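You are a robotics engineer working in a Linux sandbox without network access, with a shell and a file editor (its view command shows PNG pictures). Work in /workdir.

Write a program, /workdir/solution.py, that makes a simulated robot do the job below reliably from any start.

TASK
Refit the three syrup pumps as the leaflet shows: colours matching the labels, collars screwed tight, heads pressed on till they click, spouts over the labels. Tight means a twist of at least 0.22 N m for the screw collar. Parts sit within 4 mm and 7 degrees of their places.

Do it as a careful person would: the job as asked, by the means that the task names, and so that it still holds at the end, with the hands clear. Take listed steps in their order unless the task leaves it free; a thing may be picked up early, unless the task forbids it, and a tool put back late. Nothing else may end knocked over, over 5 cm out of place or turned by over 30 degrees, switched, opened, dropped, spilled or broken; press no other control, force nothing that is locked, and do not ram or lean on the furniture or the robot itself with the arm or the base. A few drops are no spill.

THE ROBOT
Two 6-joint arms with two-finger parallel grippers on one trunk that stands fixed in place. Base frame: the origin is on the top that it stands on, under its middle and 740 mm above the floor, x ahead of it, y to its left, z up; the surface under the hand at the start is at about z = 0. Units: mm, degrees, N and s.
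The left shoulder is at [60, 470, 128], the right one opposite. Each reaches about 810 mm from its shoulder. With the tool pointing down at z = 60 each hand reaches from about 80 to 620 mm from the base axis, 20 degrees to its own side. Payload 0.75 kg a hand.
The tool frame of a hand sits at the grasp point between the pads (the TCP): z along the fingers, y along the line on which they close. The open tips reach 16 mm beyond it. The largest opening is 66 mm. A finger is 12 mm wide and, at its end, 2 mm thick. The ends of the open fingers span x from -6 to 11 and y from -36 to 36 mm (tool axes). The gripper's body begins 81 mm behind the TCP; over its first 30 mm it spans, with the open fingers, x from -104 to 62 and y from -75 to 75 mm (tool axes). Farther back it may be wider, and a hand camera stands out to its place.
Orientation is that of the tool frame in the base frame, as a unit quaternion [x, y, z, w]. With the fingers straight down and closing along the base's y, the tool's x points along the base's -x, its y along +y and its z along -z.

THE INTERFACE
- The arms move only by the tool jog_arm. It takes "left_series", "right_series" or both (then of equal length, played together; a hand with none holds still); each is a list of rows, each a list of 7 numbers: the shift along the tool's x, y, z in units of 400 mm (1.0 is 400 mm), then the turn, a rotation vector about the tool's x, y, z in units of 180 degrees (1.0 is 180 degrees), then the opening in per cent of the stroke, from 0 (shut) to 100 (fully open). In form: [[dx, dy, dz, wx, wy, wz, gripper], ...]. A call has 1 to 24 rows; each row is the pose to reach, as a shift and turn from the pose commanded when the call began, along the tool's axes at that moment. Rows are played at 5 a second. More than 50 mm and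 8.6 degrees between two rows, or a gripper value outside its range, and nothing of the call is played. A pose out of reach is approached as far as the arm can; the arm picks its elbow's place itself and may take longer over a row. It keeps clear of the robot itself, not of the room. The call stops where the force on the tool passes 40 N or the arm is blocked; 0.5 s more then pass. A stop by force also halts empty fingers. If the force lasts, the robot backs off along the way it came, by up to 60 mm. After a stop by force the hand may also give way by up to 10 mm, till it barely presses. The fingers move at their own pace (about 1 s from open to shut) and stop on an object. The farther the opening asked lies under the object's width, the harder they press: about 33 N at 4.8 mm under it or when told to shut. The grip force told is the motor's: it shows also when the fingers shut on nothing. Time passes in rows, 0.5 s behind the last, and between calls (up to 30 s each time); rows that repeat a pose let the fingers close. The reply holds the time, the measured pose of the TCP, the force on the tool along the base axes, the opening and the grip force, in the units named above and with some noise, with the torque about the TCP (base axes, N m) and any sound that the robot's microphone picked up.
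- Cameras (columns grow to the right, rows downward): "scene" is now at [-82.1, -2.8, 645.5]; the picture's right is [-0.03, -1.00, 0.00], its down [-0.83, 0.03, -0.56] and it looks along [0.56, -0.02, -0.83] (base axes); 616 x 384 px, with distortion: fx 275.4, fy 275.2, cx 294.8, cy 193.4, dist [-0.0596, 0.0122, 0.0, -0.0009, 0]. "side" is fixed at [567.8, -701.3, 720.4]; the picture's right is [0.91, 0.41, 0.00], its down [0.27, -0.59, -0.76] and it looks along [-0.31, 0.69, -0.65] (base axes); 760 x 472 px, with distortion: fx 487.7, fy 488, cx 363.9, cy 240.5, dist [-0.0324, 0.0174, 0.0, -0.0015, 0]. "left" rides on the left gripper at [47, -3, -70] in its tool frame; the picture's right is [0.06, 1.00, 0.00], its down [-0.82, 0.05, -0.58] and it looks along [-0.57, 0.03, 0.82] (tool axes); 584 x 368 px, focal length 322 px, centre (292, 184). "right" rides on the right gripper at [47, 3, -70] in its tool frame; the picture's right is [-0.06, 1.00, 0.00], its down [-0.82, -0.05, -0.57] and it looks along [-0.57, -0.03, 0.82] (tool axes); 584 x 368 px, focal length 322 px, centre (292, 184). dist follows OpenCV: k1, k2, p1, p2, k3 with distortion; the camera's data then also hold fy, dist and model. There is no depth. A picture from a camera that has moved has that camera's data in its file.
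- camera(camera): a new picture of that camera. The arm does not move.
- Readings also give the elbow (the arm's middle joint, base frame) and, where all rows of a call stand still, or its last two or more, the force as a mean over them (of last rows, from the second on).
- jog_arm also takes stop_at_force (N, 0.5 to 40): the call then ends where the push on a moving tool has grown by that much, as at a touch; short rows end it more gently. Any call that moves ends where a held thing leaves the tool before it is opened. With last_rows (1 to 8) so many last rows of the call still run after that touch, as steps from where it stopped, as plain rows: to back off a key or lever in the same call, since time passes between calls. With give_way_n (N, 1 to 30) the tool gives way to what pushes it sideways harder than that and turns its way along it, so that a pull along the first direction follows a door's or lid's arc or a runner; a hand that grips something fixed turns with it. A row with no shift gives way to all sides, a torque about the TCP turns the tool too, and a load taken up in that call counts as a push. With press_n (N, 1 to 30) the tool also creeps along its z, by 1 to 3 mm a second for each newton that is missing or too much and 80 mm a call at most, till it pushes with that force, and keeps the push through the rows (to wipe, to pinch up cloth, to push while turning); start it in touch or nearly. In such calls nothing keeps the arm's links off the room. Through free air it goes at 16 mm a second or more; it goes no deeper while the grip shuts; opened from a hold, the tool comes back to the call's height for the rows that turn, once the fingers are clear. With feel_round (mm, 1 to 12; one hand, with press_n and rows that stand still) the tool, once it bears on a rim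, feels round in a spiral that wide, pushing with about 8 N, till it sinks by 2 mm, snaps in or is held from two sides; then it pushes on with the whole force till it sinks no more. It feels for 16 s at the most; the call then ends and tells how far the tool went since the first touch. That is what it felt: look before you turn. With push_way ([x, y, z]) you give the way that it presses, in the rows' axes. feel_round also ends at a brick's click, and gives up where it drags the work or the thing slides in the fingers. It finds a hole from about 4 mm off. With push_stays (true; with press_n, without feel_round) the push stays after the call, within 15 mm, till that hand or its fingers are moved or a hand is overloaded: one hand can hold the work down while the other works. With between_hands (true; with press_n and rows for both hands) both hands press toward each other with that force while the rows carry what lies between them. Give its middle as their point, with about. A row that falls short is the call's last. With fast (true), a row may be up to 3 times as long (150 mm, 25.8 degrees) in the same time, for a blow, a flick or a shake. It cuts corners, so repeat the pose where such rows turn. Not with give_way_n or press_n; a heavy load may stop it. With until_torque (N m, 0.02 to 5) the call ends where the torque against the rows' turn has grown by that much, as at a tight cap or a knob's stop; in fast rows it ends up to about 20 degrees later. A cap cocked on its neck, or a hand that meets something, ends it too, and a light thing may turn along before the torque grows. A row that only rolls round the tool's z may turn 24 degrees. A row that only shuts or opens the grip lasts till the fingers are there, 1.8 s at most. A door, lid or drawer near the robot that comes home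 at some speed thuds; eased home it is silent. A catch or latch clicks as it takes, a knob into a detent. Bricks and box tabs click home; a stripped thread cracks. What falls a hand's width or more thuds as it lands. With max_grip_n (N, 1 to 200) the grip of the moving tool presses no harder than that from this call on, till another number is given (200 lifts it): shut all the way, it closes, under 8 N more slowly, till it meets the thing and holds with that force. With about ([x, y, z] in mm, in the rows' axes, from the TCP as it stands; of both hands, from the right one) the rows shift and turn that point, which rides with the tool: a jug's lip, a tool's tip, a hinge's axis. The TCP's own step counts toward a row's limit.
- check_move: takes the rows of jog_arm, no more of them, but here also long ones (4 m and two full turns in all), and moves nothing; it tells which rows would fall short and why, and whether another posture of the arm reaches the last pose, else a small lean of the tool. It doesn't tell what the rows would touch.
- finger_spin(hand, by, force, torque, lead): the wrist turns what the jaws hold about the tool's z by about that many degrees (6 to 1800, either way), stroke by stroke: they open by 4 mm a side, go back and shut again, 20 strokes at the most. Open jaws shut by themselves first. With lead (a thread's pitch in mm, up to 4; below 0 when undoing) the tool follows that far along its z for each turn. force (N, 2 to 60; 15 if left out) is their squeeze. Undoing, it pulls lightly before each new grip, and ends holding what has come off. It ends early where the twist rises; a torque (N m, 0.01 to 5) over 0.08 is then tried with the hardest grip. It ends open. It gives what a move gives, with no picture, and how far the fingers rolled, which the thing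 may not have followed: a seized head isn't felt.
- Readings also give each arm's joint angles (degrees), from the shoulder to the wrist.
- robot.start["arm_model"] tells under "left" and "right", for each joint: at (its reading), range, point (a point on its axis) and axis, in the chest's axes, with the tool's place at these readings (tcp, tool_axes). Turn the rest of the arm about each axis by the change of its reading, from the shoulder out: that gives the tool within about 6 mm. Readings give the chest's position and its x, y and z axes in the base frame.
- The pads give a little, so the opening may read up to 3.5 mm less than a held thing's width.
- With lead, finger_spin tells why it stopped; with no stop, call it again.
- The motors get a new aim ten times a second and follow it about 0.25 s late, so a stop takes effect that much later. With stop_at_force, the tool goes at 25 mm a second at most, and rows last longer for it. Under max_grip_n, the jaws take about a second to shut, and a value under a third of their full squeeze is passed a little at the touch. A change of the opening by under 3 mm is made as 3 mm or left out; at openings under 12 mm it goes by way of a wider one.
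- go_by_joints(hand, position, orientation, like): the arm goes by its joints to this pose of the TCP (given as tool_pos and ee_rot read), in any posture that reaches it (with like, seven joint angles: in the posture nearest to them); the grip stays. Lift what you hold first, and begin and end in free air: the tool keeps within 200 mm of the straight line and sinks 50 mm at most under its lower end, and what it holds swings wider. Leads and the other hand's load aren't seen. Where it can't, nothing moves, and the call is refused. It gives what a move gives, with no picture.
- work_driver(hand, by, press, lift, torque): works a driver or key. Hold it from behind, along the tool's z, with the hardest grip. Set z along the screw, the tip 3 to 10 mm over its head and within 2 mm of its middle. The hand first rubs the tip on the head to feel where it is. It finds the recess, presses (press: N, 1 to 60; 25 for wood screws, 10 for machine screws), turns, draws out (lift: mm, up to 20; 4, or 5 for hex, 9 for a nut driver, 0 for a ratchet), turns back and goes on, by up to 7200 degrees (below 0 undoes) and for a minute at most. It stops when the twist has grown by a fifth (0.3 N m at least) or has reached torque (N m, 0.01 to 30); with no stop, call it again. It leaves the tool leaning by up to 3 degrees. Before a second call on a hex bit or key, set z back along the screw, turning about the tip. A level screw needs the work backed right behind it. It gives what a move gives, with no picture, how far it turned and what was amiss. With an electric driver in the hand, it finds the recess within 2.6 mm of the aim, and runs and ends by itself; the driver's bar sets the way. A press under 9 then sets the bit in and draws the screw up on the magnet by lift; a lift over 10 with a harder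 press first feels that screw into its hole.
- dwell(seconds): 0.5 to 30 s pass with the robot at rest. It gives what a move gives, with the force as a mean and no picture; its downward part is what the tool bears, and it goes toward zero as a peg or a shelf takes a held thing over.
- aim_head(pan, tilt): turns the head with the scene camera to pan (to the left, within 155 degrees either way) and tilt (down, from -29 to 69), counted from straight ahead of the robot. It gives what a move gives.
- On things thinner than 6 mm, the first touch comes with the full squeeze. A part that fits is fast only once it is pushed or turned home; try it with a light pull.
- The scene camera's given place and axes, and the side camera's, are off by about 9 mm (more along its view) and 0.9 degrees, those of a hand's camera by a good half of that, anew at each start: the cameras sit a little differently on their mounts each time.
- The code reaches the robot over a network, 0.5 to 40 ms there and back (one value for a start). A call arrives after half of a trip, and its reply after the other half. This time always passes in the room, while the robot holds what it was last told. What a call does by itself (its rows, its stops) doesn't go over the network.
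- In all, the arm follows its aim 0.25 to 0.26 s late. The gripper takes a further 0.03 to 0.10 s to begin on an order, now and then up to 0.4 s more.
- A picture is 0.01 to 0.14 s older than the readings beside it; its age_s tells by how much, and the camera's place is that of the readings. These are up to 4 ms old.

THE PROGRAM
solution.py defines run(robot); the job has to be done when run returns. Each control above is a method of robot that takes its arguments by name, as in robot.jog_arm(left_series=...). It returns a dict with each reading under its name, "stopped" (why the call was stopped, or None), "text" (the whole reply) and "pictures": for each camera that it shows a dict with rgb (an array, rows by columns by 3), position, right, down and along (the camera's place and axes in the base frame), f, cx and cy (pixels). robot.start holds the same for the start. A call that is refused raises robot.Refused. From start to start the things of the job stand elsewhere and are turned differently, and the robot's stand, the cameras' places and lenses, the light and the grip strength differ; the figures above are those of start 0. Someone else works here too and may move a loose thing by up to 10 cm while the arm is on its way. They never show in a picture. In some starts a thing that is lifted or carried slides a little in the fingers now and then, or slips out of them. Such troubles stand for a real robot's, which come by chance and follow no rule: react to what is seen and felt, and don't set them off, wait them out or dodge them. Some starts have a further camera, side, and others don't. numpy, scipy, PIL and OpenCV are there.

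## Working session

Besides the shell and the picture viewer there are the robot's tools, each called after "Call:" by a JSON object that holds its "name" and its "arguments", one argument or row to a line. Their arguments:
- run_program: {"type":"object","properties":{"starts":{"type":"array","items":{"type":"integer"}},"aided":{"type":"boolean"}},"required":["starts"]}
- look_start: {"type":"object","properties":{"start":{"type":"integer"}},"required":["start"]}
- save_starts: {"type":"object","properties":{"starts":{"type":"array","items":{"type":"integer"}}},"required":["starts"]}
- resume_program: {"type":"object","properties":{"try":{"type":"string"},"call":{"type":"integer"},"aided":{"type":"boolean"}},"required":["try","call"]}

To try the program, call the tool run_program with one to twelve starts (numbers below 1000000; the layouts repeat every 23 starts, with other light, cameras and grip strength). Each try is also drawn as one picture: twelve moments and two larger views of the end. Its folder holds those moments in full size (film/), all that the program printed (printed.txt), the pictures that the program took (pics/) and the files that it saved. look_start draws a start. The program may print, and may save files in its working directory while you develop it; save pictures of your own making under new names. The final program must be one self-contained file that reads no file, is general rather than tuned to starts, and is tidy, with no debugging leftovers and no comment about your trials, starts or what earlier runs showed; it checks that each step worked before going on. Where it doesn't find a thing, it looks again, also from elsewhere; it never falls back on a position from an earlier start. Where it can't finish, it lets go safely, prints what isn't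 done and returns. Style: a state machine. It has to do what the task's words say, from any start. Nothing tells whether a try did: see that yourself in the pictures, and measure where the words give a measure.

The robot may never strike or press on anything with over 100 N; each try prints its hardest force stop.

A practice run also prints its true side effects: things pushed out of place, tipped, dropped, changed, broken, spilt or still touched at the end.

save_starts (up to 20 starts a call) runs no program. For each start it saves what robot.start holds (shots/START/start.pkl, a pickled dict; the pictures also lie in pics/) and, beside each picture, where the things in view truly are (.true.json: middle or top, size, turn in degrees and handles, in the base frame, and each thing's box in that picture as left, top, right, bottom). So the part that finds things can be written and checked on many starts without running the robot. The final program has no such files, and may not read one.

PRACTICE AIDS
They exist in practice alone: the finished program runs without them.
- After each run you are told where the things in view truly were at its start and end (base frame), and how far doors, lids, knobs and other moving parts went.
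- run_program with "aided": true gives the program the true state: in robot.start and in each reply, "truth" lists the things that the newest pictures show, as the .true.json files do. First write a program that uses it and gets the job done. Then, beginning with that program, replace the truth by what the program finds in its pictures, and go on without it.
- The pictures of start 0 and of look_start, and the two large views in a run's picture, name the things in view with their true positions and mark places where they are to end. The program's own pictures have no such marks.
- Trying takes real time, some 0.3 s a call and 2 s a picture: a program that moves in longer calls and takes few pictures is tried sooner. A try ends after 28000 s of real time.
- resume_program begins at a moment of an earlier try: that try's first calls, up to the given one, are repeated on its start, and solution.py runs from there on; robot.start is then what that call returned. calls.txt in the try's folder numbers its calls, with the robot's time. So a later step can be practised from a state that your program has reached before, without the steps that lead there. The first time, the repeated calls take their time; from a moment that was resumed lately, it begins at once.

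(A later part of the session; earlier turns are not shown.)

```bash
cd /workdir && cat src/34_stock.py src/14_shapes.py
```

```text
# ---------------------------------------------------------------- finding the parts

LOOSE_KINDS = (COLLAR, *HEADS.values())
NEAR = 430.0        # from farther off, a camera doesn't make out a small part
TILE = 80.0


class Thing:
    """A part that has been seen: standing in a holder, standing loose, or astray in any pose."""

    def __init__(self, kind, pose, holder=None, astray=False):
        self.kind, self.pose, self.holder, self.astray = kind, pose, holder, astray
        self.shape = kind.stored if holder else kind.shape
        self.lift = kind.lift if holder else 35.0

    def middle(self):
        return self.pose(self.shape.middle)

    def alike(self):
        """The poses that it may be taken to have: either end of a spring will do for its top."""
        over = self.pose * Pose(2 * self.shape.middle, rot_y(np.pi))
        return [self.pose, over] if self.kind is SPRING and self.astray else [self.pose]

    def fit(self, views, guess, reaches=(4, 3, 2)):
        spread = (freedom((2, 2, 1.2), 4, pivot=guess.axes @ self.shape.middle) if self.astray
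                  else freedom((2.5, 2.5, self.kind.depth_spread), (0, 0, 4.5)))
        return Fit(views, self.shape, guess, spread, reaches)

    def sighted(self, view, ways=np.eye(3)[:2]):
        """Look for it from near by, shifted along two ways: its pose, or None if it isn't about where it was."""
        guesses = turned(self.pose, 30, 7.5) if self.shape.spout and not self.astray else [self.pose]
        shifts = grid(9 if self.astray else 15, 1.5, ways)
        if self.holder:
            score, pose = scan(view, self.shape, guesses, shifts)
        else:
            score, pose = scan([view], self.kind, guesses, shifts, likeness)
        if self.shape.spout and not self.astray:
            pose = spout_seen(view, self.kind, pose) or pose
        fit = self.fit([view], pose)
        note("sighted", score, fit.quality, self.pose.twist_to(fit.pose) * [1, 1, 1, 57.3, 57.3, 57.3])
        return fit.pose if score > 0.3 and fit.quality > 0.35 else None


def likeness(views, kind, pose, shifts, slack=1.2):
    """For each shift: how like a part the views are, by its edges and by its tone."""
    shape, slack = (COILS, max(slack, 1.0)) if kind is SPRING else (kind.shape, slack)
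    scores = [by_grain(view, shape, pose, shifts, slack) for view in views]
    return np.mean(scores + [by_tone(view, kind.shape, pose, shifts, 1.6) for view in views if kind.shape.tone], 0)


def tipped(pose, pivot, angle):
    """A pose, and those that are turned from it by an angle each way round a point of its own."""
    turns = np.vstack([np.zeros(3), np.eye(3), -np.eye(3)]) * angle
    return [(pose * Pose(pivot)).moved(np.r_[0, 0, 0, turn]) * Pose(-pivot) for turn in turns]


def fitted_astray(views, kind, guess):
    """A part that is fitted to the views in all directions, and its likeness."""
    thing = Thing(kind, guess, astray=True)
    thing.pose = thing.fit(views, guess).pose
    return likeness(views, kind, thing.pose, NO_SHIFT, 0.3)[0], thing


def located(views, kind, place):
    """The likeliest pose of a part that has come to rest about a place, perhaps leaning: a likeness, and the thing."""
    finds, fineness = [], min(1, 70 / kind.shape.height)
    shifts = np.vstack([grid(25 if kind.shape.spout else 15, 2.5) + height * UP for height in (0, 6.5, 13)])
    for rest in kind.rests:
        _, pose = scan(views, kind, [Pose(place) * pose for pose in rest], shifts, likeness)
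        for step in (12, 8, 5, 3):
            guesses = tipped(pose, kind.shape.middle, rad(step) * fineness)
            _, pose = scan(views, kind, guesses, grid(2, 1, np.eye(3)) * step / 8, likeness)
        finds.append(fitted_astray(views, kind, pose))
    note("located", kind.name, [(round(score, 2), int(deg(np.arccos(thing.pose.axes[2, 2])))) for score, thing in finds])
    return max(finds, key=first)


def head_on_plunger(view, kind, seat):
    """The pose of a head on its plunger, whether it is on straight or not; None if the view doesn't show it."""
    body = kind.shape.spoutless()
    shifts = grid(3, 1) + np.arange(-3, 12, 1.0)[:, None, None] * UP
    guesses = tipped(seat, -10 * UP, rad(10))
    tolls = np.array([[0.05 * (k > 0)] for k in range(len(guesses))]) + 0.01 * norm(shifts, axis=2).ravel()
    score, pose = scan(view, body, guesses, shifts.reshape(-1, 3), by_grain, tolls)
    pose = spout_seen(view, kind, pose, 0.45) if score > 0.4 else None
    note("head", score)
    return pose and Fit([view], kind.shape, pose, freedom(1, 3), (3, 2, 2)).pose


def in_hand(view, kind, grip, pose):
    """Look for a held part, which may have slid along its axis or tipped between the pads: a score, and its fit."""
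    view = view.fork()
    view.clear[:] = 1
    gripped = pose * grip.frame
    side, up = view.tool.axes[:, 1], gripped.axes[:, 2]
    across = unit(np.cross(side, up))
    axes = np.array([across, np.cross(up, across), up])
    pivot, tilts = Pose(gripped.at), np.arange(-15, 15.1, 1.5)
    guesses = [pivot * Pose(axes=rot_of(side * rad(tilt))) * pivot.inverse() * pose for tilt in tilts]
    shifts = np.array(list(itertools.product(np.arange(-3, 3.1, 0.5), (-0.5, 0, 0.5), np.arange(-14, 14.1, 0.7))))
    tolls = (0.015 * shifts[:, 0] ** 2 + 0.008 * np.hypot(2, tilts[:, None])
             + 0.02 / kind.depth_spread ** 0.5 * np.log1p(shifts[:, 2] ** 2))
    score, found = scan(view, kind.shape, guesses, shifts @ axes, kind.cue, tolls)
    spread = freedom((0.5, 0.3, kind.depth_spread), (0.5, 1.5, 3), axes.T, gripped.at - pose.at)
    return score, Fit([view], kind.shape, found, spread, (3, 2, 2))


class Stock:
    """The holders and parts that have been seen; each is an obstacle, too."""

    def __init__(self, cell):
        self.cell = cell
        self.holders = {}
        self.things = []
        self.mirages = []       # places where a part seemed to be, and wasn't
        self.fallen = {}        # for each kind that has been lost, where

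    def of(self, kind):
        return [thing for thing in self.things if thing.kind is kind]

    def add(self, thing):
        for old in [old for old in self.things if old is thing or norm(old.middle() - thing.middle()) < 15]:
            self.drop(old)
        if thing.astray:
            lowest = min(thing.pose(thing.shape.skin), key=lambda point: point[2])
            thing.pose = raised(thing.pose, np.clip(-self.cell.obstacles.distances(lowest[None]).min(), 0, 5))
        self.things.append(thing)
        self.cell.obstacles.put(thing, *blocks_of(thing.kind, thing.pose))

    def drop(self, thing):
        if thing in self.things:
            self.things.remove(thing)
            self.cell.obstacles.put(thing)

    def doubts(self, place):
        return sum(norm((place - mirage)[:2]) < 25 for mirage in self.mirages)

    def put_holder(self, holder, pose):
        """Record where a holder stands; if that is a new place, what it holds has to be looked at again."""
        old = self.holders.get(holder)
        if old and (norm(old.at - pose.at) > 10 or abs(old.axes[:, 0] @ pose.axes[:, 1]) > 0.1):
            self.empty(holder)
        self.holders[holder] = pose
        low, high = holder.shape.low, holder.shape.high
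        self.cell.obstacles.put(holder, *[block(pose * Pose((a + b) / 2), (b - a)[:2] / 2, -100, (b - a)[2] / 2)
                                          for a, b in zip(low, high)])

    def empty(self, holder):
        for thing in [thing for thing in self.things if thing.holder is holder]:
            self.drop(thing)

    def track_holder(self, view, holder, span=8):
        """Correct a holder's place from a hand's view; tells whether it is still about there."""
        pose, shifts = self.holders[holder], grid(span, span / 4)
        _, pose = scan(view, holder.shape, turned(pose, span / 2, span / 4), shifts, tolls=0.005 * norm(shifts, axis=1))
        fit = Fit([view], holder.shape, pose, freedom((3, 3, 0.5), (0, 0, 2)), (5, 3, 2))
        note("holder", holder.name, fit.count, fit.quality, fit.pose.at - self.holders[holder].at)
        if fit.quality > 0.6 and fit.count > 20:
            self.put_holder(holder, Pose(fit.pose.at * [1, 1, 0], fit.pose.axes))
        return fit.quality > 0.25

    def take_in(self, view):
        """Record the holders and the standing parts that a view shows."""
        view = self.cell.past_pumps(view)
        self.cell.hide_station(view)
        self.take_in_holders(view)
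        for holder, pose in self.holders.items():
            if norm(pose.at - view.pose.at) < NEAR:
                self.take_in_slots(view, holder, pose)
        for thing in self.things:
            if thing.holder:
                hide_thing(view, thing)
        for kind in LOOSE_KINDS:
            if kind not in self.fallen:
                self.take_in_loose(view, kind)

    def take_in_holders(self, view):
        finds = {holder: [scan(view, holder.shape, turned(Pose(place), 90, 6), grid(45, 5))
                          for place in peaks(view, "blue", holder.top * 0.6, 60, 3)] + [(0.0, None)]
                 for holder in (STAND, BOARD)}
        pairs = [pair for pair in itertools.product(*finds.values())
                 if not (pair[0][1] and pair[1][1]) or norm(pair[0][1].at - pair[1][1].at) > 95]
        for holder, (score, pose) in zip(finds, max(pairs, key=lambda pair: sum(max(find[0], 0.4) for find in pair))):
            if score > 0.4:
                fit = Fit([view], holder.shape, pose, freedom((5, 5, 1), (0, 0, 4)), (6, 4, 3, 2))
                note("see", holder.name, score, fit.quality, fit.pose.at, deg(bearing(fit.pose.axes[:, 0])))
                if fit.quality > 0.4 and norm(fit.pose.at - self.holders.get(holder, fit.pose).at) < 130:
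                    self.put_holder(holder, fit.pose)

    def take_in_slots(self, view, holder, pose):
        finds = []
        for place, kind in holder.slots:
            thing = Thing(kind, Pose(pose.at * [1, 1, 0], pose.axes) * Pose(place), holder)
            score, thing.pose = scan(view, thing.shape, [thing.pose], grid(4, 1))
            if score - 0.2 * self.doubts(thing.middle()) > 0.4:
                finds.append((score, place[1], thing))
        note("slots", [(thing.kind.name, round(float(score), 2)) for score, _, thing in finds])
        springless_rows = {row for _, row, thing in finds if thing.kind is not SPRING}
        for _, row, thing in sorted(finds, key=first):
            if thing.kind is not SPRING or row not in springless_rows:
                self.add(thing)

    def take_in_loose(self, view, kind):
        finds = []
        for place in peaks(view, kind.shape.tone, kind.shape.height / 2, kind.shape.radii.max(), 6):
            thing = Thing(kind, Pose(place))
            guesses = turned(thing.pose, 180, 15) if kind.shape.spout else [thing.pose]
            score, pose = scan(view, kind.shape, guesses, grid(12, max(1.5, norm(place - view.pose.at) / 300)))
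            if score > 0.45 and not self.doubts(pose.at):
                pose = kind.shape.spout and spout_seen(view, kind, pose) or pose
                fit = thing.fit([view], pose)
                note("see", kind.name, score, fit.quality, fit.pose.at, deg(bearing(fit.pose.axes[:, 0])))
                if fit.quality > 0.35 and (kind is COLLAR or not view.arm or spout_seen(view, kind, fit.pose)):
                    finds.append((score, Thing(kind, fit.pose)))
        for _, thing in sorted(finds, key=first)[-3 if kind is COLLAR else -1:]:
            for old in self.of(kind) if kind is not COLLAR else ():
                self.drop(old)
            self.add(thing)

    def past_things(self, view):
        """A copy of a view in which all that is known is hidden, except for the station and the holders."""
        view = self.cell.past_pumps(view)
        for thing in self.things:
            hide_thing(view, thing)
        return view

    def ground(self, places):
        """The height of the surface at these places on which a part may lie: the table, or the top of something."""
        return STATION_TOP * (self.cell.obstacles.distances(places * [1, 1, 0] + (STATION_TOP - 6) * UP).min(0) < 0)

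    def hints(self, view, kind):
        """The places at which a view seems to show a part of a kind in whatever pose, the likeliest first."""
        view, finds = self.past_things(view), []
        toned = cv2.dilate(view.tone(kind.shape.tone) * view.clear, DISC, iterations=3) if kind.shape.tone else view.clear
        for level in (STATION_TOP, 0.0):
            for tile in table_places(TILE) + level * UP:
                shifts = grid(TILE / 2, 2.5)
                points = tile + shifts + 10 * UP
                shifts = shifts[view.showing(points) & (sample(toned, view.project(points)[:, None])[:, 0] > 0.5)
                                & (norm(points - view.pose.at, axis=1) < NEAR)]
                shifts = shifts[self.ground(tile + shifts) == level] if len(shifts) else shifts
                if len(shifts) > 7:
                    guesses = [Pose(tile) * pose for rest in kind.rests for pose in rest]
                    score, pose = scan([view], kind, guesses, shifts, likeness)
                    if score > 0.2:
                        score, thing = fitted_astray([view], kind, pose)
                        finds.append((score - 0.15 * self.doubts(thing.middle()), thing.middle() * [1, 1, 0] + level * UP))
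            self.cell.hide_station(view)
        note("hints", kind.name, [(round(score, 2), place.round()) for score, place in sorted(finds, key=first)[:-4:-1]])
        return [place for score, place in sorted(finds, key=first, reverse=True) if score > kind.least - 0.06]

    def inspect(self, kind, place):
        """Look closely at a place from several sides; tells whether a part of this kind is there, and records it."""
        views, score, thing = [], 0.0, None
        while len(views) < 3:
            view = self.cell.look_at(place + grid(10, 10) + 12 * UP, 150, 15, views)
            if not view:
                break
            views.append(self.past_things(view))
            score, thing = located(views, kind, place)
            place = np.r_[thing.middle()[:2], place[2]]
            if score < kind.least - 0.1:
                break
        note("inspected", place, score)
        if score > kind.least:
            self.add(thing)
        else:
            self.mirages.append(place)
        return score > kind.least

    def views(self, kind, around):
        """Ever more views in which a kind of part may be found: from the head, of its holder, and of the whole table."""
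        cell, views = self.cell, []
        yield cell.scene_view()
        for distance, (holder, pose) in itertools.product((230, 280), list(self.holders.items())):
            if kind in holder.kinds:
                view = cell.look_at(pose(np.array([(x, y, holder.top + 10) for (x, y, _), _ in holder.slots])), distance, 35, views)
                if view:
                    views.append(view)
                    yield view
        unseen = table_places(30)
        unseen = unseen[np.argsort(norm(unseen - around * [1, 1, 0], axis=1))]
        unseen[:, 2] = self.ground(unseen) + 16
        unseen = unseen[cell.obstacles.distances(unseen).min(0) > 0]
        while len(unseen):
            view = cell.look_at(unseen[norm(unseen - unseen[0], axis=1) < 50], 260, 10)
            seen = np.zeros(len(unseen), bool)
            if view:
                yield view
                seen = cell.obstacles.in_sight(view.pose.at, unseen, 10) & (norm(unseen - view.pose.at, axis=1) < NEAR - 50)
                for shift in grid(15, 30):
                    seen &= view.showing(unseen + shift)
            unseen = unseen[1:][~seen[1:]]


def hide_thing(view, thing):
    view.hide(thing.pose(1.15 * (thing.shape.skin - thing.shape.middle) + thing.shape.middle))


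def table_places(step):
    return np.array([[x, y, 0.0] for x in np.arange(-60, 580, step) for y in np.arange(-560, 561, step)])


# ---------------------------------------------------------------- the shapes of things

COLOURS = ("orange", "green", "pink")
NECKS = {"orange": np.array([0, 90.0, 0]), "green": np.zeros(3), "pink": np.array([0, -90.0, 0])}
STATION_HALF = np.array([50.5, 140.5])      # the labels are on its -x side
STATION_TOP = 101.0
DISC_RADIUS = 30.6
NECK_TOP = 118.0


def box_edges(half, height, count):
    corners = [np.r_[half * sign, height] for sign in ([1, 1], [-1, 1], [-1, -1], [1, -1])]
    return np.vstack([line_edge(a, b, unit(a + b) * [1, 1, 0], count)
                      for a, b in zip(corners, corners[1:] + corners[:1])])


def station_shape(eye):
    discs = [(circle_edge(NECKS[c] + STATION_TOP * UP, DISC_RADIUS, 70), c) for c in COLOURS]
    return discs + [(box_edges(STATION_HALF, STATION_TOP, 25), None)]


def bare_station_shape(eye):
    rims = [circle_edge(NECKS[c] + NECK_TOP * UP, radius, 30) for c in COLOURS for radius in (11.0, 16.1)]
    return station_shape(eye) + [(np.vstack(rims), None)]


def finger_shape(gap):
    """The outline of both fingers as the hand's camera sees it, in the tool frame."""
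    lines = [((8.2, 1.06, 16), (13.25, 12.79, -10), (1, 0, 0.2), 25),
             ((6.5, -0.07, 15.25), (-2, -0.11, 15.22), (0, -1, 0), 10),
             ((-1.31, -0.17, 16), (-18.3, 4.53, -30), (0, -1, 0), 30)]
    one = np.vstack([line_edge(*line) for line in lines])
    one[:, 0, 1] += gap / 2
    return lambda eye: [(np.vstack([one, one * [1, -1, 1]]), "dark")]


FINGER_HULL = np.array([[8.4, 0.6, 16.3], [-1.6, -0.4, 16.3], [22, 33, -55], [-28, 7, -55], [-28, 45, -55]])


def hide_fingers(view, tool, gap):
    for sign in (1, -1):
        view.hide(tool((FINGER_HULL + [0, gap / 2, 0]) * [1, sign, 1]))


class Solid:
    """A turned part: its profile runs from the foot to the top as (radius, height), about its own z."""

    def __init__(self, profile, tone, bores=(), spout=(), ribbed=False):
        self.radii, self.heights = np.array(profile, float).T
        self.tone, self.bores, self.spout = tone, bores, spout
        self.height, self.middle, self.lowest = self.heights[-1], self.heights[-1] / 2 * UP, 0.0
        slopes = np.arctan2(np.diff(self.radii), np.diff(self.heights))
        self.sharp = np.r_[True, (abs(np.diff(slopes)) > rad(40)) | ribbed, True]
        levels = np.union1d(self.heights, np.arange(self.heights[0], self.height, 10))
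        self.skin = np.vstack([circle_edge(z * UP, self.radii[abs(self.heights - z) < 0.1].max(
            initial=np.interp(z, self.heights, self.radii)), 8)[:, 0] for z in levels]
            + [np.linspace(a, b, 5) for a, b, _ in spout])

    def above(self, lowest, tone):
        """The same part where it shows only above some height."""
        shown = copy.copy(self)
        shown.lowest, shown.tone = lowest, tone
        return shown

    def spoutless(self):
        body = copy.copy(self)
        body.spout = ()
        return body

    def __call__(self, eye):
        corners = list(zip(self.radii, self.heights))
        edges = [circle_edge(z * UP, r, int(12 + 2.5 * r)) for r, z in itertools.compress(corners, self.sharp)]
        edges += [circle_edge(z * UP, r, int(12 + 2.5 * r)) for r, z in self.bores]
        for (r0, z0), (r1, z1) in zip(corners, corners[1:]):
            if z1 - z0 > 3:
                edges += flanks(eye, Pose(z0 * UP), r0, r1, z1 - z0)
        for a, b, radius in self.spout:
            edges += flanks(eye, pointing(a, b), radius, radius, norm(np.subtract(b, a)))
        edges = np.vstack(edges)
        edges = edges[edges[:, 0, 2] >= self.lowest]
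        near = edges[:, 0] + 0.5 * edges[:, 2]
        steps = np.arange(-70, 70, 0.7)
        ray = near[:, None] + unit(near - eye)[:, None] * steps[:, None]
        within = norm(ray[..., :2], axis=2) < np.interp(ray[..., 2], self.heights, self.radii, 0, 0)
        shown, backed = ~within[:, steps < -0.5].any(1), within[:, steps >= -0.5].any(1)
        return [(edges[shown & ~backed], self.tone), (edges[shown & backed], None)]


def pointing(a, b):
    """A frame at a with its z toward b, for points in the x-z plane."""
    return Pose(a, rot_y(np.arctan2(b[0] - a[0], b[2] - a[2])))


def flanks(eye, foot, r0, r1, length):
    """The two outline edges of a cone that rises along the z of foot."""
    eye = foot.inverse()(eye)
    cosine = (r0 + (r1 - r0) * eye[2] / length) / max(norm(eye[:2]), 1e-6)
    if abs(cosine) > 0.9:
        return []
    edges = []
    for sign in (1, -1):
        out = rot_z(np.arctan2(eye[1], eye[0]) + sign * np.arccos(cosine))[:, 0]
        edges.append(line_edge(foot(r0 * out), foot(r1 * out + length * UP), foot.axes @ out, int(length / 1.5) + 1))
    return edges


class Boxes:
    """The outline of a blue holder made of boxes, each given by two opposite corners."""

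    def __init__(self, *boxes):
        self.low, self.high = np.sort(np.array(boxes, float), 1).transpose(1, 0, 2)
        edges = []
        for low, high in zip(self.low, self.high):
            for axis, signs in itertools.product(range(3), itertools.product((-1, 1), repeat=2)):
                outward, along = np.insert(signs, axis, 0), np.eye(3)[axis] * (high - low) / 2
                middle = (low + high + outward * (high - low)) / 2
                edges.append(line_edge(middle - along, middle + along, unit(outward), int(norm(along) / 3)))
        self.edges = np.vstack(edges)

    def __call__(self, eye):
        edges = self.edges.copy()
        across = unit(np.cross(edges[:, 1], edges[:, 0] - eye))
        edges[:, 2] = across * np.sign(np.sum(across * edges[:, 2], 1, keepdims=True))
        rays = (edges[:, 0] + 0.5 * edges[:, 2] - eye)[:, None] + 1e-9
        crossings = np.sort([(self.low - eye) / rays, (self.high - eye) / rays], 0)
        return [(edges[(crossings[0].max(2) > crossings[1].min(2)).all(1)], "blue")]


PAD = np.array([3.2, 0.0, 11.0])        # the middle between the pads, in the tool frame


class Grip:
    """A round stretch of a part for the pads to close on: a frame with z along it, and the gap that it leaves."""

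    def __init__(self, height, width, aside=0.0):
        self.frame, self.width = Pose([aside, 0, height], rot_y(np.pi / 2 * bool(aside))), width


class Kind:
    """A sort of part.
    grips: the first is for fitting it, and the others are for picking it up after a fall.
    lift: how far it has to rise to be clear of its holder.
    heights: where over the table its foot meets the pump, where it is let go, and where it ends.
    rests: the tilts and spins at which it may come to rest on a level surface, or against something.
    sunk: up to what height it is hidden in a holder and on the pump.
    least: the likeness that it shows at the least."""

    def __init__(self, name, shape, grips=(None,), lift=35.0, heights=(0, 0, 0), rests=(), sunk=0.0, least=0.43):
        self.name, self.shape, self.lift, self.least = name, shape, lift, least
        self.grip, *self.other_grips = grips
        self.entry, self.release, self.seat = heights
        self.rests = [self.resting(rot_y(rad(tilt)) @ rot_z(rad(spin))) for tilt, spin in rests]
        self.cue, self.depth_spread = (by_tone, 0.2) if shape.tone == "wire" else (by_grain, 1.0)
        self.stored, self.seated = shape.above(sunk, shape.tone or "not blue"), shape.above(sunk, shape.tone)

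    def resting(self, axes):
        """Poses all round in which the part rests over the origin, as it does with these axes."""
        shape = self.shape
        at = -axes @ shape.middle * [1, 1, 0] - (shape.skin @ axes[2]).min() * UP
        count = int(norm(shape.skin - shape.middle, axis=1).max()) if shape.spout or abs(axes[2, 2]) < 0.9 else 1
        return [Pose(axes=rot_z(2 * np.pi * k / count)) * Pose(at, axes) for k in range(count)]


SPOUT = [((12, 0, 16.5), (41.7, 0, 15.5), 3.4), ((41.7, 0, 15.5), (48.5, 0, 9), 3.4)]
COILS = Solid([(7.0, z) for z in np.linspace(0.5, 39.5, 14)], None, ribbed=True)
NECK = Kind("neck", Solid([(16.1, STATION_TOP), (16.1, NECK_TOP)], None, [(11, NECK_TOP)]))
BARREL = Kind("barrel", Solid([(3.8, 0), (3.8, 38), (10.5, 48), (10.5, 88), (15.1, 88), (15.1, 90.4), (11, 90.4),
                               (11, 108)], None, [(9.5, 108)]),
              [Grip(100.5, 21), Grip(72, 21), Grip(56, 21), Grip(27, 7)],
              lift=106, heights=(118, 30, 30), rests=[(55, 0), (83, 0), (115, 0)], sunk=87.9, least=0.48)
SPRING = Kind("spring", Solid([(7.5, 0.5), (7.5, 39.5)], "wire"), [Grip(32, 13.7), Grip(10, 13.7)],
              lift=45, heights=(138, 118, 88), rests=[(0, 0), (90, 0)], least=0.35)
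PLUNGERS = {c: Kind(c + " plunger", Solid([(7.7, 0.6), (7.7, 9), (5.05, 9), (5.05, 49.4), (3.95, 52)], c, [(2.3, 52)]),
                    [Grip(43, 8.8), Grip(21, 8.8), Grip(5, 14.5)],
                    heights=(138, 128, 128), rests=[(0, 0), (60, 0), (94, 0), (125, 0)], sunk=9.5) for c in COLOURS}
COLLAR = Kind("collar", Solid([(20.6, 0), (20.6, 19.5), (15, 20.5), (13.6, 36)], "dark", [(6, 36), (17.5, 0)]),
              [Grip(30.5, 28.6), Grip(8, 40.3)],
              heights=(180, 115, 106), rests=[(0, 0), (90, 0), (112, 0), (180, 0)])
HEADS = {c: Kind(c + " head", Solid([(12.5, 0), (12.5, 18.4), (14.45, 22.4), (13, 24)], c, [(5.3, 0)], SPOUT),
                 [Grip(20, 27.3), Grip(5, 24), Grip(16, 6, aside=32)],
                 heights=(181, 177, 170), rests=[(0, 0), (84, 78), (84, -78), (180, 0)]) for c in COLOURS}

BARREL_TOP = BARREL.shape.above(93, None)


def spout_seen(view, kind, pose, least=0.3):
    """A standing head's pose, spun to where the view shows its spout; None if that doesn't show."""
    def score(pose):
        toned = sample(view.tone(kind.shape.tone) * view.clear, view.project(pose(core))[None]).mean()
        return toned * by_grain(view, lambda eye: [(np.vstack(flanks(eye, root, 3.4, 3.4, 26)), None)], pose, NO_SHIFT, 0.5)[0]

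    root = pointing((16, 0, 16.4), SPOUT[0][1])
    core = root(np.arange(26)[:, None] * UP)
    best = max(turned(pose, 180, 2), key=score)
    note("spout", score(best))
    return best if score(best) > least else None


def coil_in_barrel(view, barrel):
    """How much of a seated spring's top coil shows as a light line through the barrel's mouth, from 0 to 1."""
    eye, shares = barrel.inverse()(view.pose.at), [0.0]
    for height, shift in itertools.product(range(95, 99), grid(2, 0.5)):
        coil = circle_edge(height * UP + shift, 6.8, 60)
        rays = eye - coil[:, 0]
        at_mouth = coil[:, 0] + rays * (BARREL.shape.height - height) / rays[:, 2:]
        coil = coil[norm(at_mouth[:, :2], axis=1) < 7.5]
        if len(coil) >= 20:
            points = barrel(coil[:, 0] + np.multiply.outer((-0.8, 0, 0.8), coil[:, 2]))
            inner, on, outer = sample(view.light, view.project(points))
            shares.append(np.mean(on > np.maximum(inner, outer)))
    return max(shares)


class Holder:
    """The stand or the board: its outline, its size, and its slots with the kinds that each may hold."""

    def __init__(self, name, shape, slots):
        self.name, self.shape, self.slots = name, shape, slots
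        self.top = shape.high[:, 2].max()
        self.kinds = {kind for _, kind in slots}


STAND = Holder("stand", Boxes([(-95, -42, 0), (95, 42, 6)], [(-94.5, -21.5, 88.5), (94.5, 21.5, 100)],
                              [(87, -20, 0), (93, 20, 90)], [(-87, -20, 0), (-93, 20, 90)]),
               [((x, 0, 12), BARREL) for x in (-60, 0, 60)])
BOARD = Holder("board", Boxes([(-95, -55, 0), (95, 55, 13)]),
               [((x, y, 13 if kind is SPRING else 5), kind)
                for x in (-60, 0, 60) for y in (-30, 30) for kind in (SPRING, *PLUNGERS.values())])
```

```bash
cd /workdir && cat src/10_kin.py src/12_vision.py src/16_calib.py src/18_room.py
```

```text
import copy
import itertools

import cv2
import numpy as np
from scipy.optimize import least_squares
from scipy.spatial.distance import cdist
from scipy.spatial.transform import Rotation

rad, deg, norm = np.radians, np.degrees, np.linalg.norm
UP = np.array([0.0, 0.0, 1.0])


# ---------------------------------------------------------------- geometry and kinematics

def rot_z(a):
    c, s = np.cos(a), np.sin(a)
    return np.array([[c, -s, 0], [s, c, 0], [0, 0, 1]])


def rot_y(a):
    c, s = np.cos(a), np.sin(a)
    return np.array([[c, 0, s], [0, 1, 0], [-s, 0, c]])


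def rot_of(vector):
    return cv2.Rodrigues(np.array(vector, float))[0]


def vec_of(matrix):
    return Rotation.from_matrix(matrix).as_rotvec()


def unit(v):
    return v / np.maximum(norm(v, axis=-1, keepdims=True), 1e-9)


def wrap(angle):
    return (angle + np.pi) % (2 * np.pi) - np.pi


def bearing(way):
    return np.arctan2(way[1], way[0])


def first(pair):
    return pair[0]


def tool_down(yaw, tilt=0.0):
    """Tool axes with the camera facing along yaw and the fingers leaning that way by tilt."""
    return rot_z(yaw) @ rot_y(np.pi - tilt)


class Pose:
    """A place and axes."""

    def __init__(self, at=(0, 0, 0), axes=np.eye(3)):
        self.at, self.axes = np.array(at, float), axes

    def __mul__(self, other):
        return Pose(self(other.at), self.axes @ other.axes)

    def __call__(self, points):
        return self.at + np.asarray(points) @ self.axes.T

    def inverse(self):
        return Pose(-self.axes.T @ self.at, self.axes.T)

    def moved(self, twist):
        """Shifted and turned about its own origin, along the outer axes."""
        return Pose(self.at + twist[:3], rot_of(twist[3:]) @ self.axes)

    def twist_to(self, other):
        return np.r_[other.at - self.at, vec_of(other.axes @ self.axes.T)]


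def raised(pose, height):
    return Pose(pose.at + height * UP, pose.axes)


def backed(tool, length):
    return tool * Pose([0, 0, -length])


def spun(pose, angle):
    return pose * Pose(axes=rot_z(angle))


UPPER_ARM = np.array([59.55, 0.0, 300.0])
FOREARM = 300.0
HAND = 199.8
JOINTS = [0, 1, 3, 4, 5, 6]


class Kinematics:
    """Closed-form model of one arm, with the wrist bent the usual way."""

    def __init__(self, start, side):
        model = start["arm_model"][side]
        self.shoulder = np.array(model["point"][1]) + np.round(start["chest position"])
        mirror = np.sign(model["axis"][0][2])
        self.signs = np.array([mirror, 1, 1, mirror, 1, mirror])
        self.limits = rad(np.array(model["range"])[JOINTS])
        self.limits[2, 0] = np.arctan2(UPPER_ARM[0], UPPER_ARM[2])
        self.limits[4, 0] = rad(12)
        self.limits[5] = rad([-172, 172])

    def frames(self, q):
        """TCP, tool axes, and a point on each joint's axis with that axis."""
        q = q * self.signs
        r1 = rot_z(q[0])
        r2 = r1 @ rot_y(q[1])
        r3 = r2 @ rot_y(q[2])
        r4 = r3 @ rot_z(q[3])
        tool = r4 @ rot_y(q[4]) @ rot_z(q[5])
        elbow = self.shoulder + r2 @ UPPER_ARM
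        wrist = elbow + r3[:, 2] * FOREARM
        points = np.array([self.shoulder, self.shoulder, elbow, wrist, wrist, wrist])
        axes = np.array([UP, r1[:, 1], r1[:, 1], r3[:, 2], r4[:, 1], tool[:, 2]])
        return wrist + tool[:, 2] * HAND, tool, points, axes * self.signs[:, None]

    def forward(self, q):
        return Pose(*self.frames(q)[:2])

    def jacobian(self, q, point=np.zeros(3)):
        tcp, tool, points, axes = self.frames(q)
        return np.vstack([np.cross(axes, tcp + tool @ point - points).T, axes.T])

    def inverse(self, tool):
        wrist = tool.at - tool.axes[:, 2] * HAND - self.shoulder
        upper, crook = norm(UPPER_ARM), np.arctan2(UPPER_ARM[0], UPPER_ARM[2])
        cosine = (wrist @ wrist - upper ** 2 - FOREARM ** 2) / (2 * upper * FOREARM)
        if abs(cosine) > 1:
            return None
        bend = np.arccos(cosine)
        swing = bearing(wrist)
        lift = (np.arctan2(norm(wrist[:2]), wrist[2]) - crook
                - np.arctan2(FOREARM * np.sin(bend), upper + FOREARM * cosine))
        m = (rot_z(swing) @ rot_y(lift + bend + crook)).T @ tool.axes
        return self.signs * [swing, lift, bend + crook, np.arctan2(m[1, 2], m[0, 2]),
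                             np.arccos(np.clip(m[2, 2], -1, 1)), np.arctan2(m[2, 1], -m[2, 0])]

    def margin(self, q):
        return min((q - self.limits[:, 0]).min(), (self.limits[:, 1] - q).min())


# ---------------------------------------------------------------- pictures, and fitting shapes to them

def camera_pose(picture):
    axes = np.array([picture["right"], picture["down"], picture["along"]]).T
    return Pose(picture["position"], Rotation.from_matrix(axes).as_matrix())


def ramp(value, low, high):
    return np.clip((value - low) / (high - low), 0, 1)


def blurred(image, width):
    return cv2.GaussianBlur(image, (0, 0), width)


# hue, its tolerance and the least saturation, once the table has been made grey
HUES = {"orange": (23, 15, 0.62), "pink": (-18, 19, 0.28), "green": (130, 28, 0.30), "blue": (215, 28, 0.24)}
DISC = cv2.getStructuringElement(cv2.MORPH_ELLIPSE, (5, 5))


class View:
    """A picture, balanced on the table's colour, with the pose of its camera."""

    def __init__(self, picture):
        self.pose, self.arm = camera_pose(picture), None
        self.focal = np.array([picture["f"], picture.get("fy", picture["f"])])
        self.centre = np.array([picture["cx"], picture["cy"]]) - 0.5
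        rgb = np.ascontiguousarray(picture["rgb"])
        if picture.get("dist") is not None:
            lens = np.vstack([np.c_[np.diag(self.focal), self.centre], [0, 0, 1]])
            rgb = cv2.undistort(rgb, lens, np.array(picture["dist"], float))
        self.develop(rgb)

    def develop(self, rgb):
        self.rgb = rgb
        image = blurred(rgb.astype(np.float32), 0.7)
        some = image[::4, ::4].reshape(-1, 3) + 1
        level = some.mean(1)
        pale = (np.ptp(some, axis=1) < 0.4 * level) & (level > np.median(level)) & (some.max(1) < 245)
        pale = some[pale] if pale.sum() > 50 else some
        image /= np.median(pale / pale.mean(1, keepdims=True), 0) * np.median(pale.mean(1))
        self.shade = np.sqrt(image + 0.03)
        self.light = image.mean(2)
        red, green, blue = np.moveaxis(image, 2, 0) / (self.light + 0.08)
        self.chroma = (2 * red - green - blue) / 6 ** 0.5 + 1j * (green - blue) / 2 ** 0.5
        self.clear = np.ones_like(self.light)
        self.tones = {}

    def tone(self, name):
        """How much each pixel looks like the named material, from 0 to 1."""
        if name not in self.tones:
            if name == "dark":
                self.tones[name] = ramp(np.log(self.light + 0.02), np.log(0.75), np.log(0.15))
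            elif name == "wire":
                ridges = blurred(abs(cv2.Laplacian(blurred(self.shade.mean(2), 0.7), -1)), 1.2)
                self.tones[name] = cv2.dilate(cv2.erode(ramp(ridges / (self.noise(ridges) + 5e-4), 1.7, 3.2),
                                                        DISC, iterations=2), DISC)
            elif name == "not blue":
                self.tones[name] = 1 - self.tone("blue")
            else:
                hue, tolerance, least = HUES[name]
                off = abs(np.angle(self.chroma * np.exp(-1j * rad(hue)), deg=True))
                self.tones[name] = (ramp(off, tolerance + 4, tolerance - 4)
                                    * ramp(abs(self.chroma), 0.6 * least, 1.15 * least))
            self.tones[name] = self.tones[name].astype(np.float32)
        return self.tones[name]

    def noise(self, values):
        """For each pixel, the median of these values over the pixels that are about as light."""
        bands = np.searchsorted(np.quantile(self.light, (0.1, 0.3, 0.5, 0.7)), self.light)
        medians = np.array([np.median(values[bands == k]) if (bands == k).any() else 0 for k in range(5)])
        return blurred(medians[bands], 3)

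    def grain(self, blur):
        """Each pixel's gradient with its angle doubled, of a length near 1 where it stands out of the noise."""
        if blur not in self.tones:
            right, down = (cv2.Sobel(self.shade, -1, *way) for way in ((1, 0), (0, 1)))
            squares = np.dstack([np.sum(square, 2) for square in (right ** 2 - down ** 2, 2 * right * down, right ** 2 + down ** 2)])
            floor = (5 * self.noise(squares[..., 2]) + 1e-3) / (1 + blur) ** 2
            squares = blurred(squares, blur) if blur else squares
            self.tones[blur] = (squares[..., :2] / (squares[..., 2] + floor)[..., None]).astype(np.float32)
        return self.tones[blur]

    def project(self, points):
        local = (points - self.pose.at) @ self.pose.axes
        return local[..., :2] / np.maximum(local[..., 2:], 1) * self.focal + self.centre

    def hide(self, points):
        """Leave out of account what lies behind the convex body with these corners."""
        points = points[(points - self.pose.at) @ self.pose.axes[:, 2] > 5]
        if len(points) > 2:
            cv2.fillConvexPoly(self.clear, cv2.convexHull(np.round(self.project(points)).astype(np.int32)), 0)

    def hide_balls(self, balls):
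        depths = (balls[:, :3] - self.pose.at) @ self.pose.axes[:, 2]
        for ball, depth in zip(balls, depths):
            if depth > 2 * ball[3]:
                centre = np.round(self.project(ball[:3])).astype(int).tolist()
                cv2.circle(self.clear, centre, int(ball[3] * self.focal[0] / depth), 0, -1)

    def showing(self, points):
        """Which of these points are in the picture and not hidden."""
        return sample(self.clear, self.project(points)[:, None])[:, 0] > 0.5

    def fork(self):
        """A copy in which more can be hidden."""
        view = copy.copy(self)
        view.clear = self.clear.copy()
        return view


def sample(image, pixels):
    """The image's values at a table of pixels; zero outside."""
    pixels = np.clip(pixels, -5, 5000).astype(np.float32)
    return np.concatenate([cv2.remap(image, pixels[k:k + 30000], None, cv2.INTER_LINEAR)
                           for k in range(0, len(pixels), 30000)])


def circle_edge(centre, radius, count):
    """Edges are arrays of (point, tangent, outward direction)."""
    angles = np.arange(count) * 2 * np.pi / count
    out = np.c_[np.cos(angles), np.sin(angles), 0 * angles]
    return np.stack([centre + radius * out, np.cross(UP, out), out], 1)


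def line_edge(a, b, outward, count):
    a, b = np.array(a, float), np.array(b, float)
    points = a + (b - a) * (np.arange(count)[:, None] + 1) / (count + 1)
    return np.stack(np.broadcast_arrays(points, unit(b - a), outward), 1)


def match_edges(view, pose, edges, tone, reach):
    """For each edge point in view: the point, its pixel as found, the normal there, and whether it was found."""
    points = pose(edges[:, 0])
    at = view.project(points)
    seen = sample(view.clear, at[:, None])[:, 0] > 0.99 if len(at) else np.zeros(0, bool)
    edges, points, at = edges[seen], points[seen], at[seen]
    if not len(at):
        return edges[:, 0], at, at, np.zeros(0, bool)
    along, out = (view.project(points + 0.1 * edges[:, k] @ pose.axes.T) - at for k in (1, 2))
    across = unit(along)[:, ::-1] * [1, -1]
    across *= np.where(np.sum(across * out, 1) < 0, -1, 1)[:, None]
    steps = np.arange(-reach - 2, reach + 2.1, 0.5)
    strip = at[:, None] + across[:, None] * steps[:, None]
    shade = sample(view.shade, strip)
    slope = norm(shade[:, 4:-2] - shade[:, 2:-4], axis=2)
    before, middle, after = slope[:, :-2], slope[:, 1:-1], slope[:, 2:]
    clear = sample(view.clear, strip)
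    worth = middle * (middle >= after) * (middle > before) * (np.minimum(clear[:, :-8], clear[:, 8:]) > 0.99)
    worth *= middle > 0.025
    if tone:
        values = sample(view.tone(tone), strip)
        contrast = values[:, :-8] - values[:, 8:]
        worth = np.sqrt(worth) * contrast * (contrast > 0.15)
    offsets = steps[4:-4]
    rows, best = np.arange(len(at)), np.argmax(worth * np.exp(-(offsets / reach) ** 2), 1)
    a, b, c = before[rows, best], middle[rows, best], after[rows, best]
    shift = offsets[best] + 0.5 * np.clip(0.5 * (a - c) / np.minimum(a - 2 * b + c, -1e-9), -1, 1)
    return edges[:, 0], at + across * shift[:, None], across, worth[rows, best] > 0


def freedom(shift, turn, axes=np.eye(3), pivot=np.zeros(3)):
    """How far a pose may be off, as a matrix of twists: spreads along and about the given axes (mm, degrees).
    It turns about the pivot, which is given from its origin."""
    spread = np.kron(np.eye(2), axes) * np.r_[np.ones(3) * shift, rad(np.ones(3) * turn)]
    spread[:3, 3:] = np.cross(pivot, spread[3:, 3:].T).T
    return spread


class Fit:
    """The pose at which a shape's edges lie on those of the views; quality is the share that do."""

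    def __init__(self, views, shape, guess, spread, reaches=(8, 5, 3, 2, 2)):
        x = np.zeros(6)
        for reach in reaches:
            pose = guess.moved(spread @ x)
            matches = [(view, *match_edges(view, pose, edges, tone, reach))
                       for view in views for edges, tone in shape(pose.inverse()(view.pose.at))
                       if tone or reach < 6]
            for _ in range(4):
                miss, jac = self.misses(matches, guess.moved(spread @ x))
                jac = jac @ spread
                weighted = jac.T / (1 + (miss / max(reach / 4, 0.6)) ** 2)
                firmness = weighted @ jac + np.eye(6)
                x -= np.linalg.solve(firmness, weighted @ miss + x)
        self.pose = guess.moved(spread @ x)
        self.covariance = spread @ np.linalg.inv(firmness) @ spread.T
        self.count = int(np.sum(abs(self.misses(matches, self.pose)[0]) < 1))
        self.quality = self.count / max(sum(len(match[1]) for match in matches), 1)

    @staticmethod
    def misses(matches, pose):
        misses, jacs = [np.zeros(0)], [np.zeros((0, 6))]
        for view, points, pixels, across, found in matches:
            points, across = pose(points[found]), across[found]
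            local = (points - view.pose.at) @ view.pose.axes
            pull = across * view.focal / local[:, 2:]
            pull = np.c_[pull, -np.sum(pull * local[:, :2], 1) / local[:, 2]] @ view.pose.axes.T
            misses.append(np.sum((view.project(points) - pixels[found]) * across, 1))
            jacs.append(np.c_[pull, np.cross(points - pose.at, pull)])
        return np.concatenate(misses), np.vstack(jacs)


NO_SHIFT = np.zeros((1, 3))


def grid(span, step, axes=np.eye(3)[:2]):
    """Shifts along these axes, as far as span either way."""
    return np.array(list(itertools.product(np.arange(-span, span + 0.1, step), repeat=len(axes)))) @ axes


def turned(pose, span, step):
    return [spun(pose, angle) for angle in rad(np.arange(-span, span + 0.1, step))]


def by_tone(view, shape, pose, shifts, margin=None):
    """For each shift: how much more of its tone the shape has a margin inside its outline than outside."""
    margin = max(margin or 0.8 * norm(shifts[1] - shifts[0]), 1.5 * norm(pose.at - view.pose.at) / view.focal[0])
    score, seen, count = np.zeros(len(shifts)), np.zeros(len(shifts)), 0
    for edges, tone in shape(pose.inverse()(view.pose.at)):
        if tone and len(edges):
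            edges = edges[::1 + len(edges) // 60]
            inner, outer = (view.project(pose(edges[:, 0] + way * edges[:, 2]) + shifts[:, None])
                            for way in (-margin, margin))
            clear = sample(view.clear, inner) * sample(view.clear, outer)
            score += np.sum((sample(view.tone(tone), inner) - sample(view.tone(tone), outer)) * clear, 1)
            seen += clear.sum(1)
            count += len(edges)
    return score / np.maximum(seen, 0.7 * count + 1e-6)


def by_grain(view, shape, pose, shifts, slack=0.0):
    """For each shift: how well the picture's edges run along those of the shape, give or take a slack in mm."""
    edges = np.vstack([edges for edges, _ in shape(pose.inverse()(view.pose.at))])
    edges = edges[::1 + len(edges) // 80] if slack else edges
    points = pose(edges[:, 0])
    right, down = unit(view.project(points + 0.1 * edges[:, 1] @ pose.axes.T) - view.project(points)).T
    pixels = view.project(points + shifts[:, None])
    clear = sample(view.clear, pixels)
    grain = view.grain(round(2 * slack * view.focal[0] / norm(pose.at - view.pose.at)) / 2)
    along = np.sum(sample(grain, pixels) * np.c_[down ** 2 - right ** 2, -2 * right * down], 2)
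    return np.sum(along * clear, 1) / np.maximum(clear.sum(1), (0.7 if slack else 0.5) * len(edges))


def scan(view, shape, guesses, shifts, cue=by_tone, tolls=0.0):
    """The best score and pose of a shape among the guesses, shifted; 1 is perfect. Tolls tip the choice."""
    scores = np.array([cue(view, shape, pose, shifts) for pose in guesses])
    guess, shift = np.unravel_index(np.argmax(scores - tolls), scores.shape)
    return scores[guess, shift], Pose(guesses[guess].at + shifts[shift], guesses[guess].axes)


WORK_AREA = np.stack(np.meshgrid(np.arange(-90.0, 600, 3), np.arange(-570.0, 571, 3), 0.0), -1)[:, :, 0]


def peaks(view, tone, height, radius, count):
    """The likeliest places on the table of patches with this tone and radius, at this height."""
    image = sample(view.tone(tone) * view.clear, view.project(WORK_AREA + height * UP))
    response = blurred(image, radius / 6) - blurred(image, radius / 2)
    tops = (response > 0.12) & (response == cv2.dilate(response, np.ones((int(radius / 3) * 2 + 1,) * 2)))
    return WORK_AREA[tops][np.argsort(-response[tops])[:count]]


# ---------------------------------------------------------------- calibration of an arm on the station

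# spreads of: joint offsets, the base's shift and tilt, the camera's shift and turn on its mount
CALIBRATION_SPREAD = np.r_[rad([3, 1, 1, 3, 2, 3]), 20, 20, 4, rad([0.4, 0.4, 0.01]), 7, 7, 7, rad([0.5, 0.5, 0.5])]
POSE_NOISE = np.diag(np.r_[[0.2] * 3, rad([0.1] * 3)] ** 2)


class Calibration:
    """What lies between an arm's readings and the truth, learned from its camera's views of known shapes."""

    def __init__(self, kin):
        self.kin = kin
        self.nominal_mounts = []
        self.sightings = []
        self.fingers = None
        self.x = np.zeros(len(CALIBRATION_SPREAD))

    def note_mount(self, joints, reported):
        mount = self.kin.forward(joints).inverse() * reported
        self.nominal_mounts.append(np.r_[mount.at, vec_of(mount.axes)])
        middle = np.median(self.nominal_mounts, 0)
        self.nominal = Pose(middle[:3], rot_of(middle[3:]))
        self.apply(self.x)

    def apply(self, x):
        values = x * CALIBRATION_SPREAD
        self.x, self.offsets = x, values[:6]
        self.base = Pose(self.kin.shoulder).moved(values[6:12]) * Pose(-self.kin.shoulder)
        self.mount = self.nominal.moved(values[12:])

    def joints_of(self, reported, joints):
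        """The joint readings, refined by the camera pose that came with a picture."""
        weights = np.repeat([1.0, 200.0], 3)
        jac = weights[:, None] * self.kin.jacobian(joints)
        miss = weights * self.kin.forward(joints).twist_to(reported * self.nominal.inverse())
        return joints + np.linalg.solve(jac.T @ jac + 100 * np.eye(6), jac.T @ miss)

    def tool(self, joints):
        return self.base * self.kin.forward(joints + self.offsets)

    @staticmethod
    def sighting(view, fit):
        """A fitted pose in the camera's frame, with the matrix that turns a miss into standard deviations."""
        turn = np.kron(np.eye(2), view.pose.axes.T)
        seen = view.pose.inverse() * fit.pose
        lever = np.eye(6)
        lever[:3, 3:] = np.cross(seen.at, np.eye(3))
        covariance = turn @ fit.covariance @ turn.T + lever @ POSE_NOISE @ lever.T
        return seen, np.linalg.inv(np.linalg.cholesky(covariance))

    def solve(self, station):
        joints = [self.joints_of(reported, joints) for reported, joints, _, _ in self.sightings]

        def misses(x):
            self.apply(x)
            pairs = [((self.tool(q) * self.mount).inverse() * station, *rest)
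                     for q, (_, _, *rest) in zip(joints, self.sightings)]
            if self.fingers:
                pairs.append((self.mount.inverse(), *self.fingers))
            each = [whiten @ expected.twist_to(seen) for expected, seen, whiten in pairs]
            return np.concatenate([x] + [miss / (1 + miss @ miss / 50) ** 0.25 for miss in each])

        result = least_squares(misses, self.x, method="lm", xtol=1e-4, ftol=1e-5)
        self.apply(result.x)
        return np.sqrt(np.mean(result.fun ** 2))


def coarse_station(view, station, reach):
    """The station's pose, swung about the camera so that its three discs cover their colours."""
    shifts = np.array(list(itertools.product(range(-reach, reach + 1, 1 + reach // 40), repeat=2)))
    score = np.zeros(len(shifts))
    for colour in COLOURS:
        for radius, sign in ((DISC_RADIUS - 5, 1), (DISC_RADIUS + 6, -1)):
            ring = station(circle_edge(NECKS[colour] + STATION_TOP * UP, radius, 20)[:, 0])
            score += sign * sample(view.tone(colour), view.project(ring) + shifts[:, None]).mean(1)
    right, down = shifts[np.argmax(score)] / view.focal
    return view.pose * Pose(axes=rot_of([-down, right, 0])) * view.pose.inverse() * station


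# ---------------------------------------------------------------- what stands in the way

def block(pose, half, bottom, top, radius=0.0):
    """A rectangle, widened by a radius and raised from bottom to top in its own frame."""
    return np.r_[pose.at, pose.axes.ravel(), np.ones(2) * half, bottom, top, radius]


def post(place, radius, top):
    return block(Pose([place[0], place[1], 0]), 0, -100, top, radius)


class Obstacles:
    """Named groups of blocks."""

    def __init__(self):
        self.groups = {}

    def put(self, name, *blocks):
        self.groups[name] = blocks
        self.blocks = np.array([one for group in self.groups.values() for one in group])
        self.names = [name for name, group in self.groups.items() for _ in group]

    def distances(self, points, spared=()):
        """For each block that isn't spared, a row with its distances from these points."""
        blocks = self.blocks[[name not in spared for name in self.names]]
        local = (points - blocks[:, None, :3]) @ blocks[:, 3:12].reshape(-1, 3, 3)
        half_x, half_y, bottom, top, radius = blocks[:, 12:].T[:, :, None]
        x, y, z = abs(local[..., 0]) - half_x, abs(local[..., 1]) - half_y, local[..., 2]
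        return beyond(beyond(x, y) - radius, np.maximum(z - top, bottom - z))

    def gaps(self, balls, spared=()):
        """For each block that isn't spared, its distance from the nearest of these balls."""
        return (self.distances(balls[:, :3], spared) - balls[:, 3]).min(1)

    def in_sight(self, eye, points, beginning):
        """Which of the points no block hides from the eye, leaving out the beginning of the way from each."""
        rays = points + unit(eye - points) * np.arange(beginning, beginning + 130, 10)[:, None, None]
        return (self.distances(rays.reshape(-1, 3)).min(0) > 0).reshape(-1, len(points)).all(0)


def beyond(a, b):
    """The distance from a corner, given those from its two sides; negative inside."""
    return np.hypot(np.maximum(a, 0), np.maximum(b, 0)) + np.minimum(np.maximum(a, b), 0)


def balls(a, b, radius, count):
    """A row of balls as (x, y, z, radius); the arms' bodies are made of these."""
    return np.c_[np.linspace(a, b, count), np.linspace(*np.ones(2) * radius, count)]


def ball_gap(a, b):
    return (cdist(a[:, :3], b[:, :3]) - a[:, 3:] - b[:, 3]).min()


FINGER_BALLS = np.vstack([balls((6, 1.5, 13), (15, 17, -45), (3, 10), 7),
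                          balls((0.5, 1.5, 13), (-17, 17, -45), (3, 10), 7), balls((-10, 20, -65), (8, 20, -65), 16, 2)])
HAND_BALLS = np.vstack([balls((-16, -60, -95), (-16, 60, -95), 17, 7), balls((12, -60, -95), (12, 60, -95), 17, 7),
                        balls((-82, 0, -114), (-45, 0, -112), (28, 20), 3), balls((50, 0, -76), (40, 0, -95), 20, 2),
                        balls((0, 0, -135), (0, 0, -200), 38, 3)])
MAST_BALLS = balls((0, 0, 70), (-82, 0, 640), 24, 24)
SIDE_WALLS = 593.0


def hand_balls(tool, gap):
    finger = FINGER_BALLS + [0, gap / 2, 0, 0]
    hand = np.vstack([finger, finger * [1, -1, 1, 1], HAND_BALLS])
    return np.c_[tool(hand[:, :3]), hand[:, 3]]


def blocks_of(kind, pose):
    shape = kind.shape
    stretches = zip(shape.radii, shape.radii[1:], shape.heights, shape.heights[1:])
    return ([block(pose, 0, z0, z1, max(r0, r1)) for r0, r1, z0, z1 in stretches if z1 - z0 > 2]
            + [block(pose * pointing(a, b), 0, 0, norm(np.subtract(b, a)), radius) for a, b, radius in shape.spout])
```

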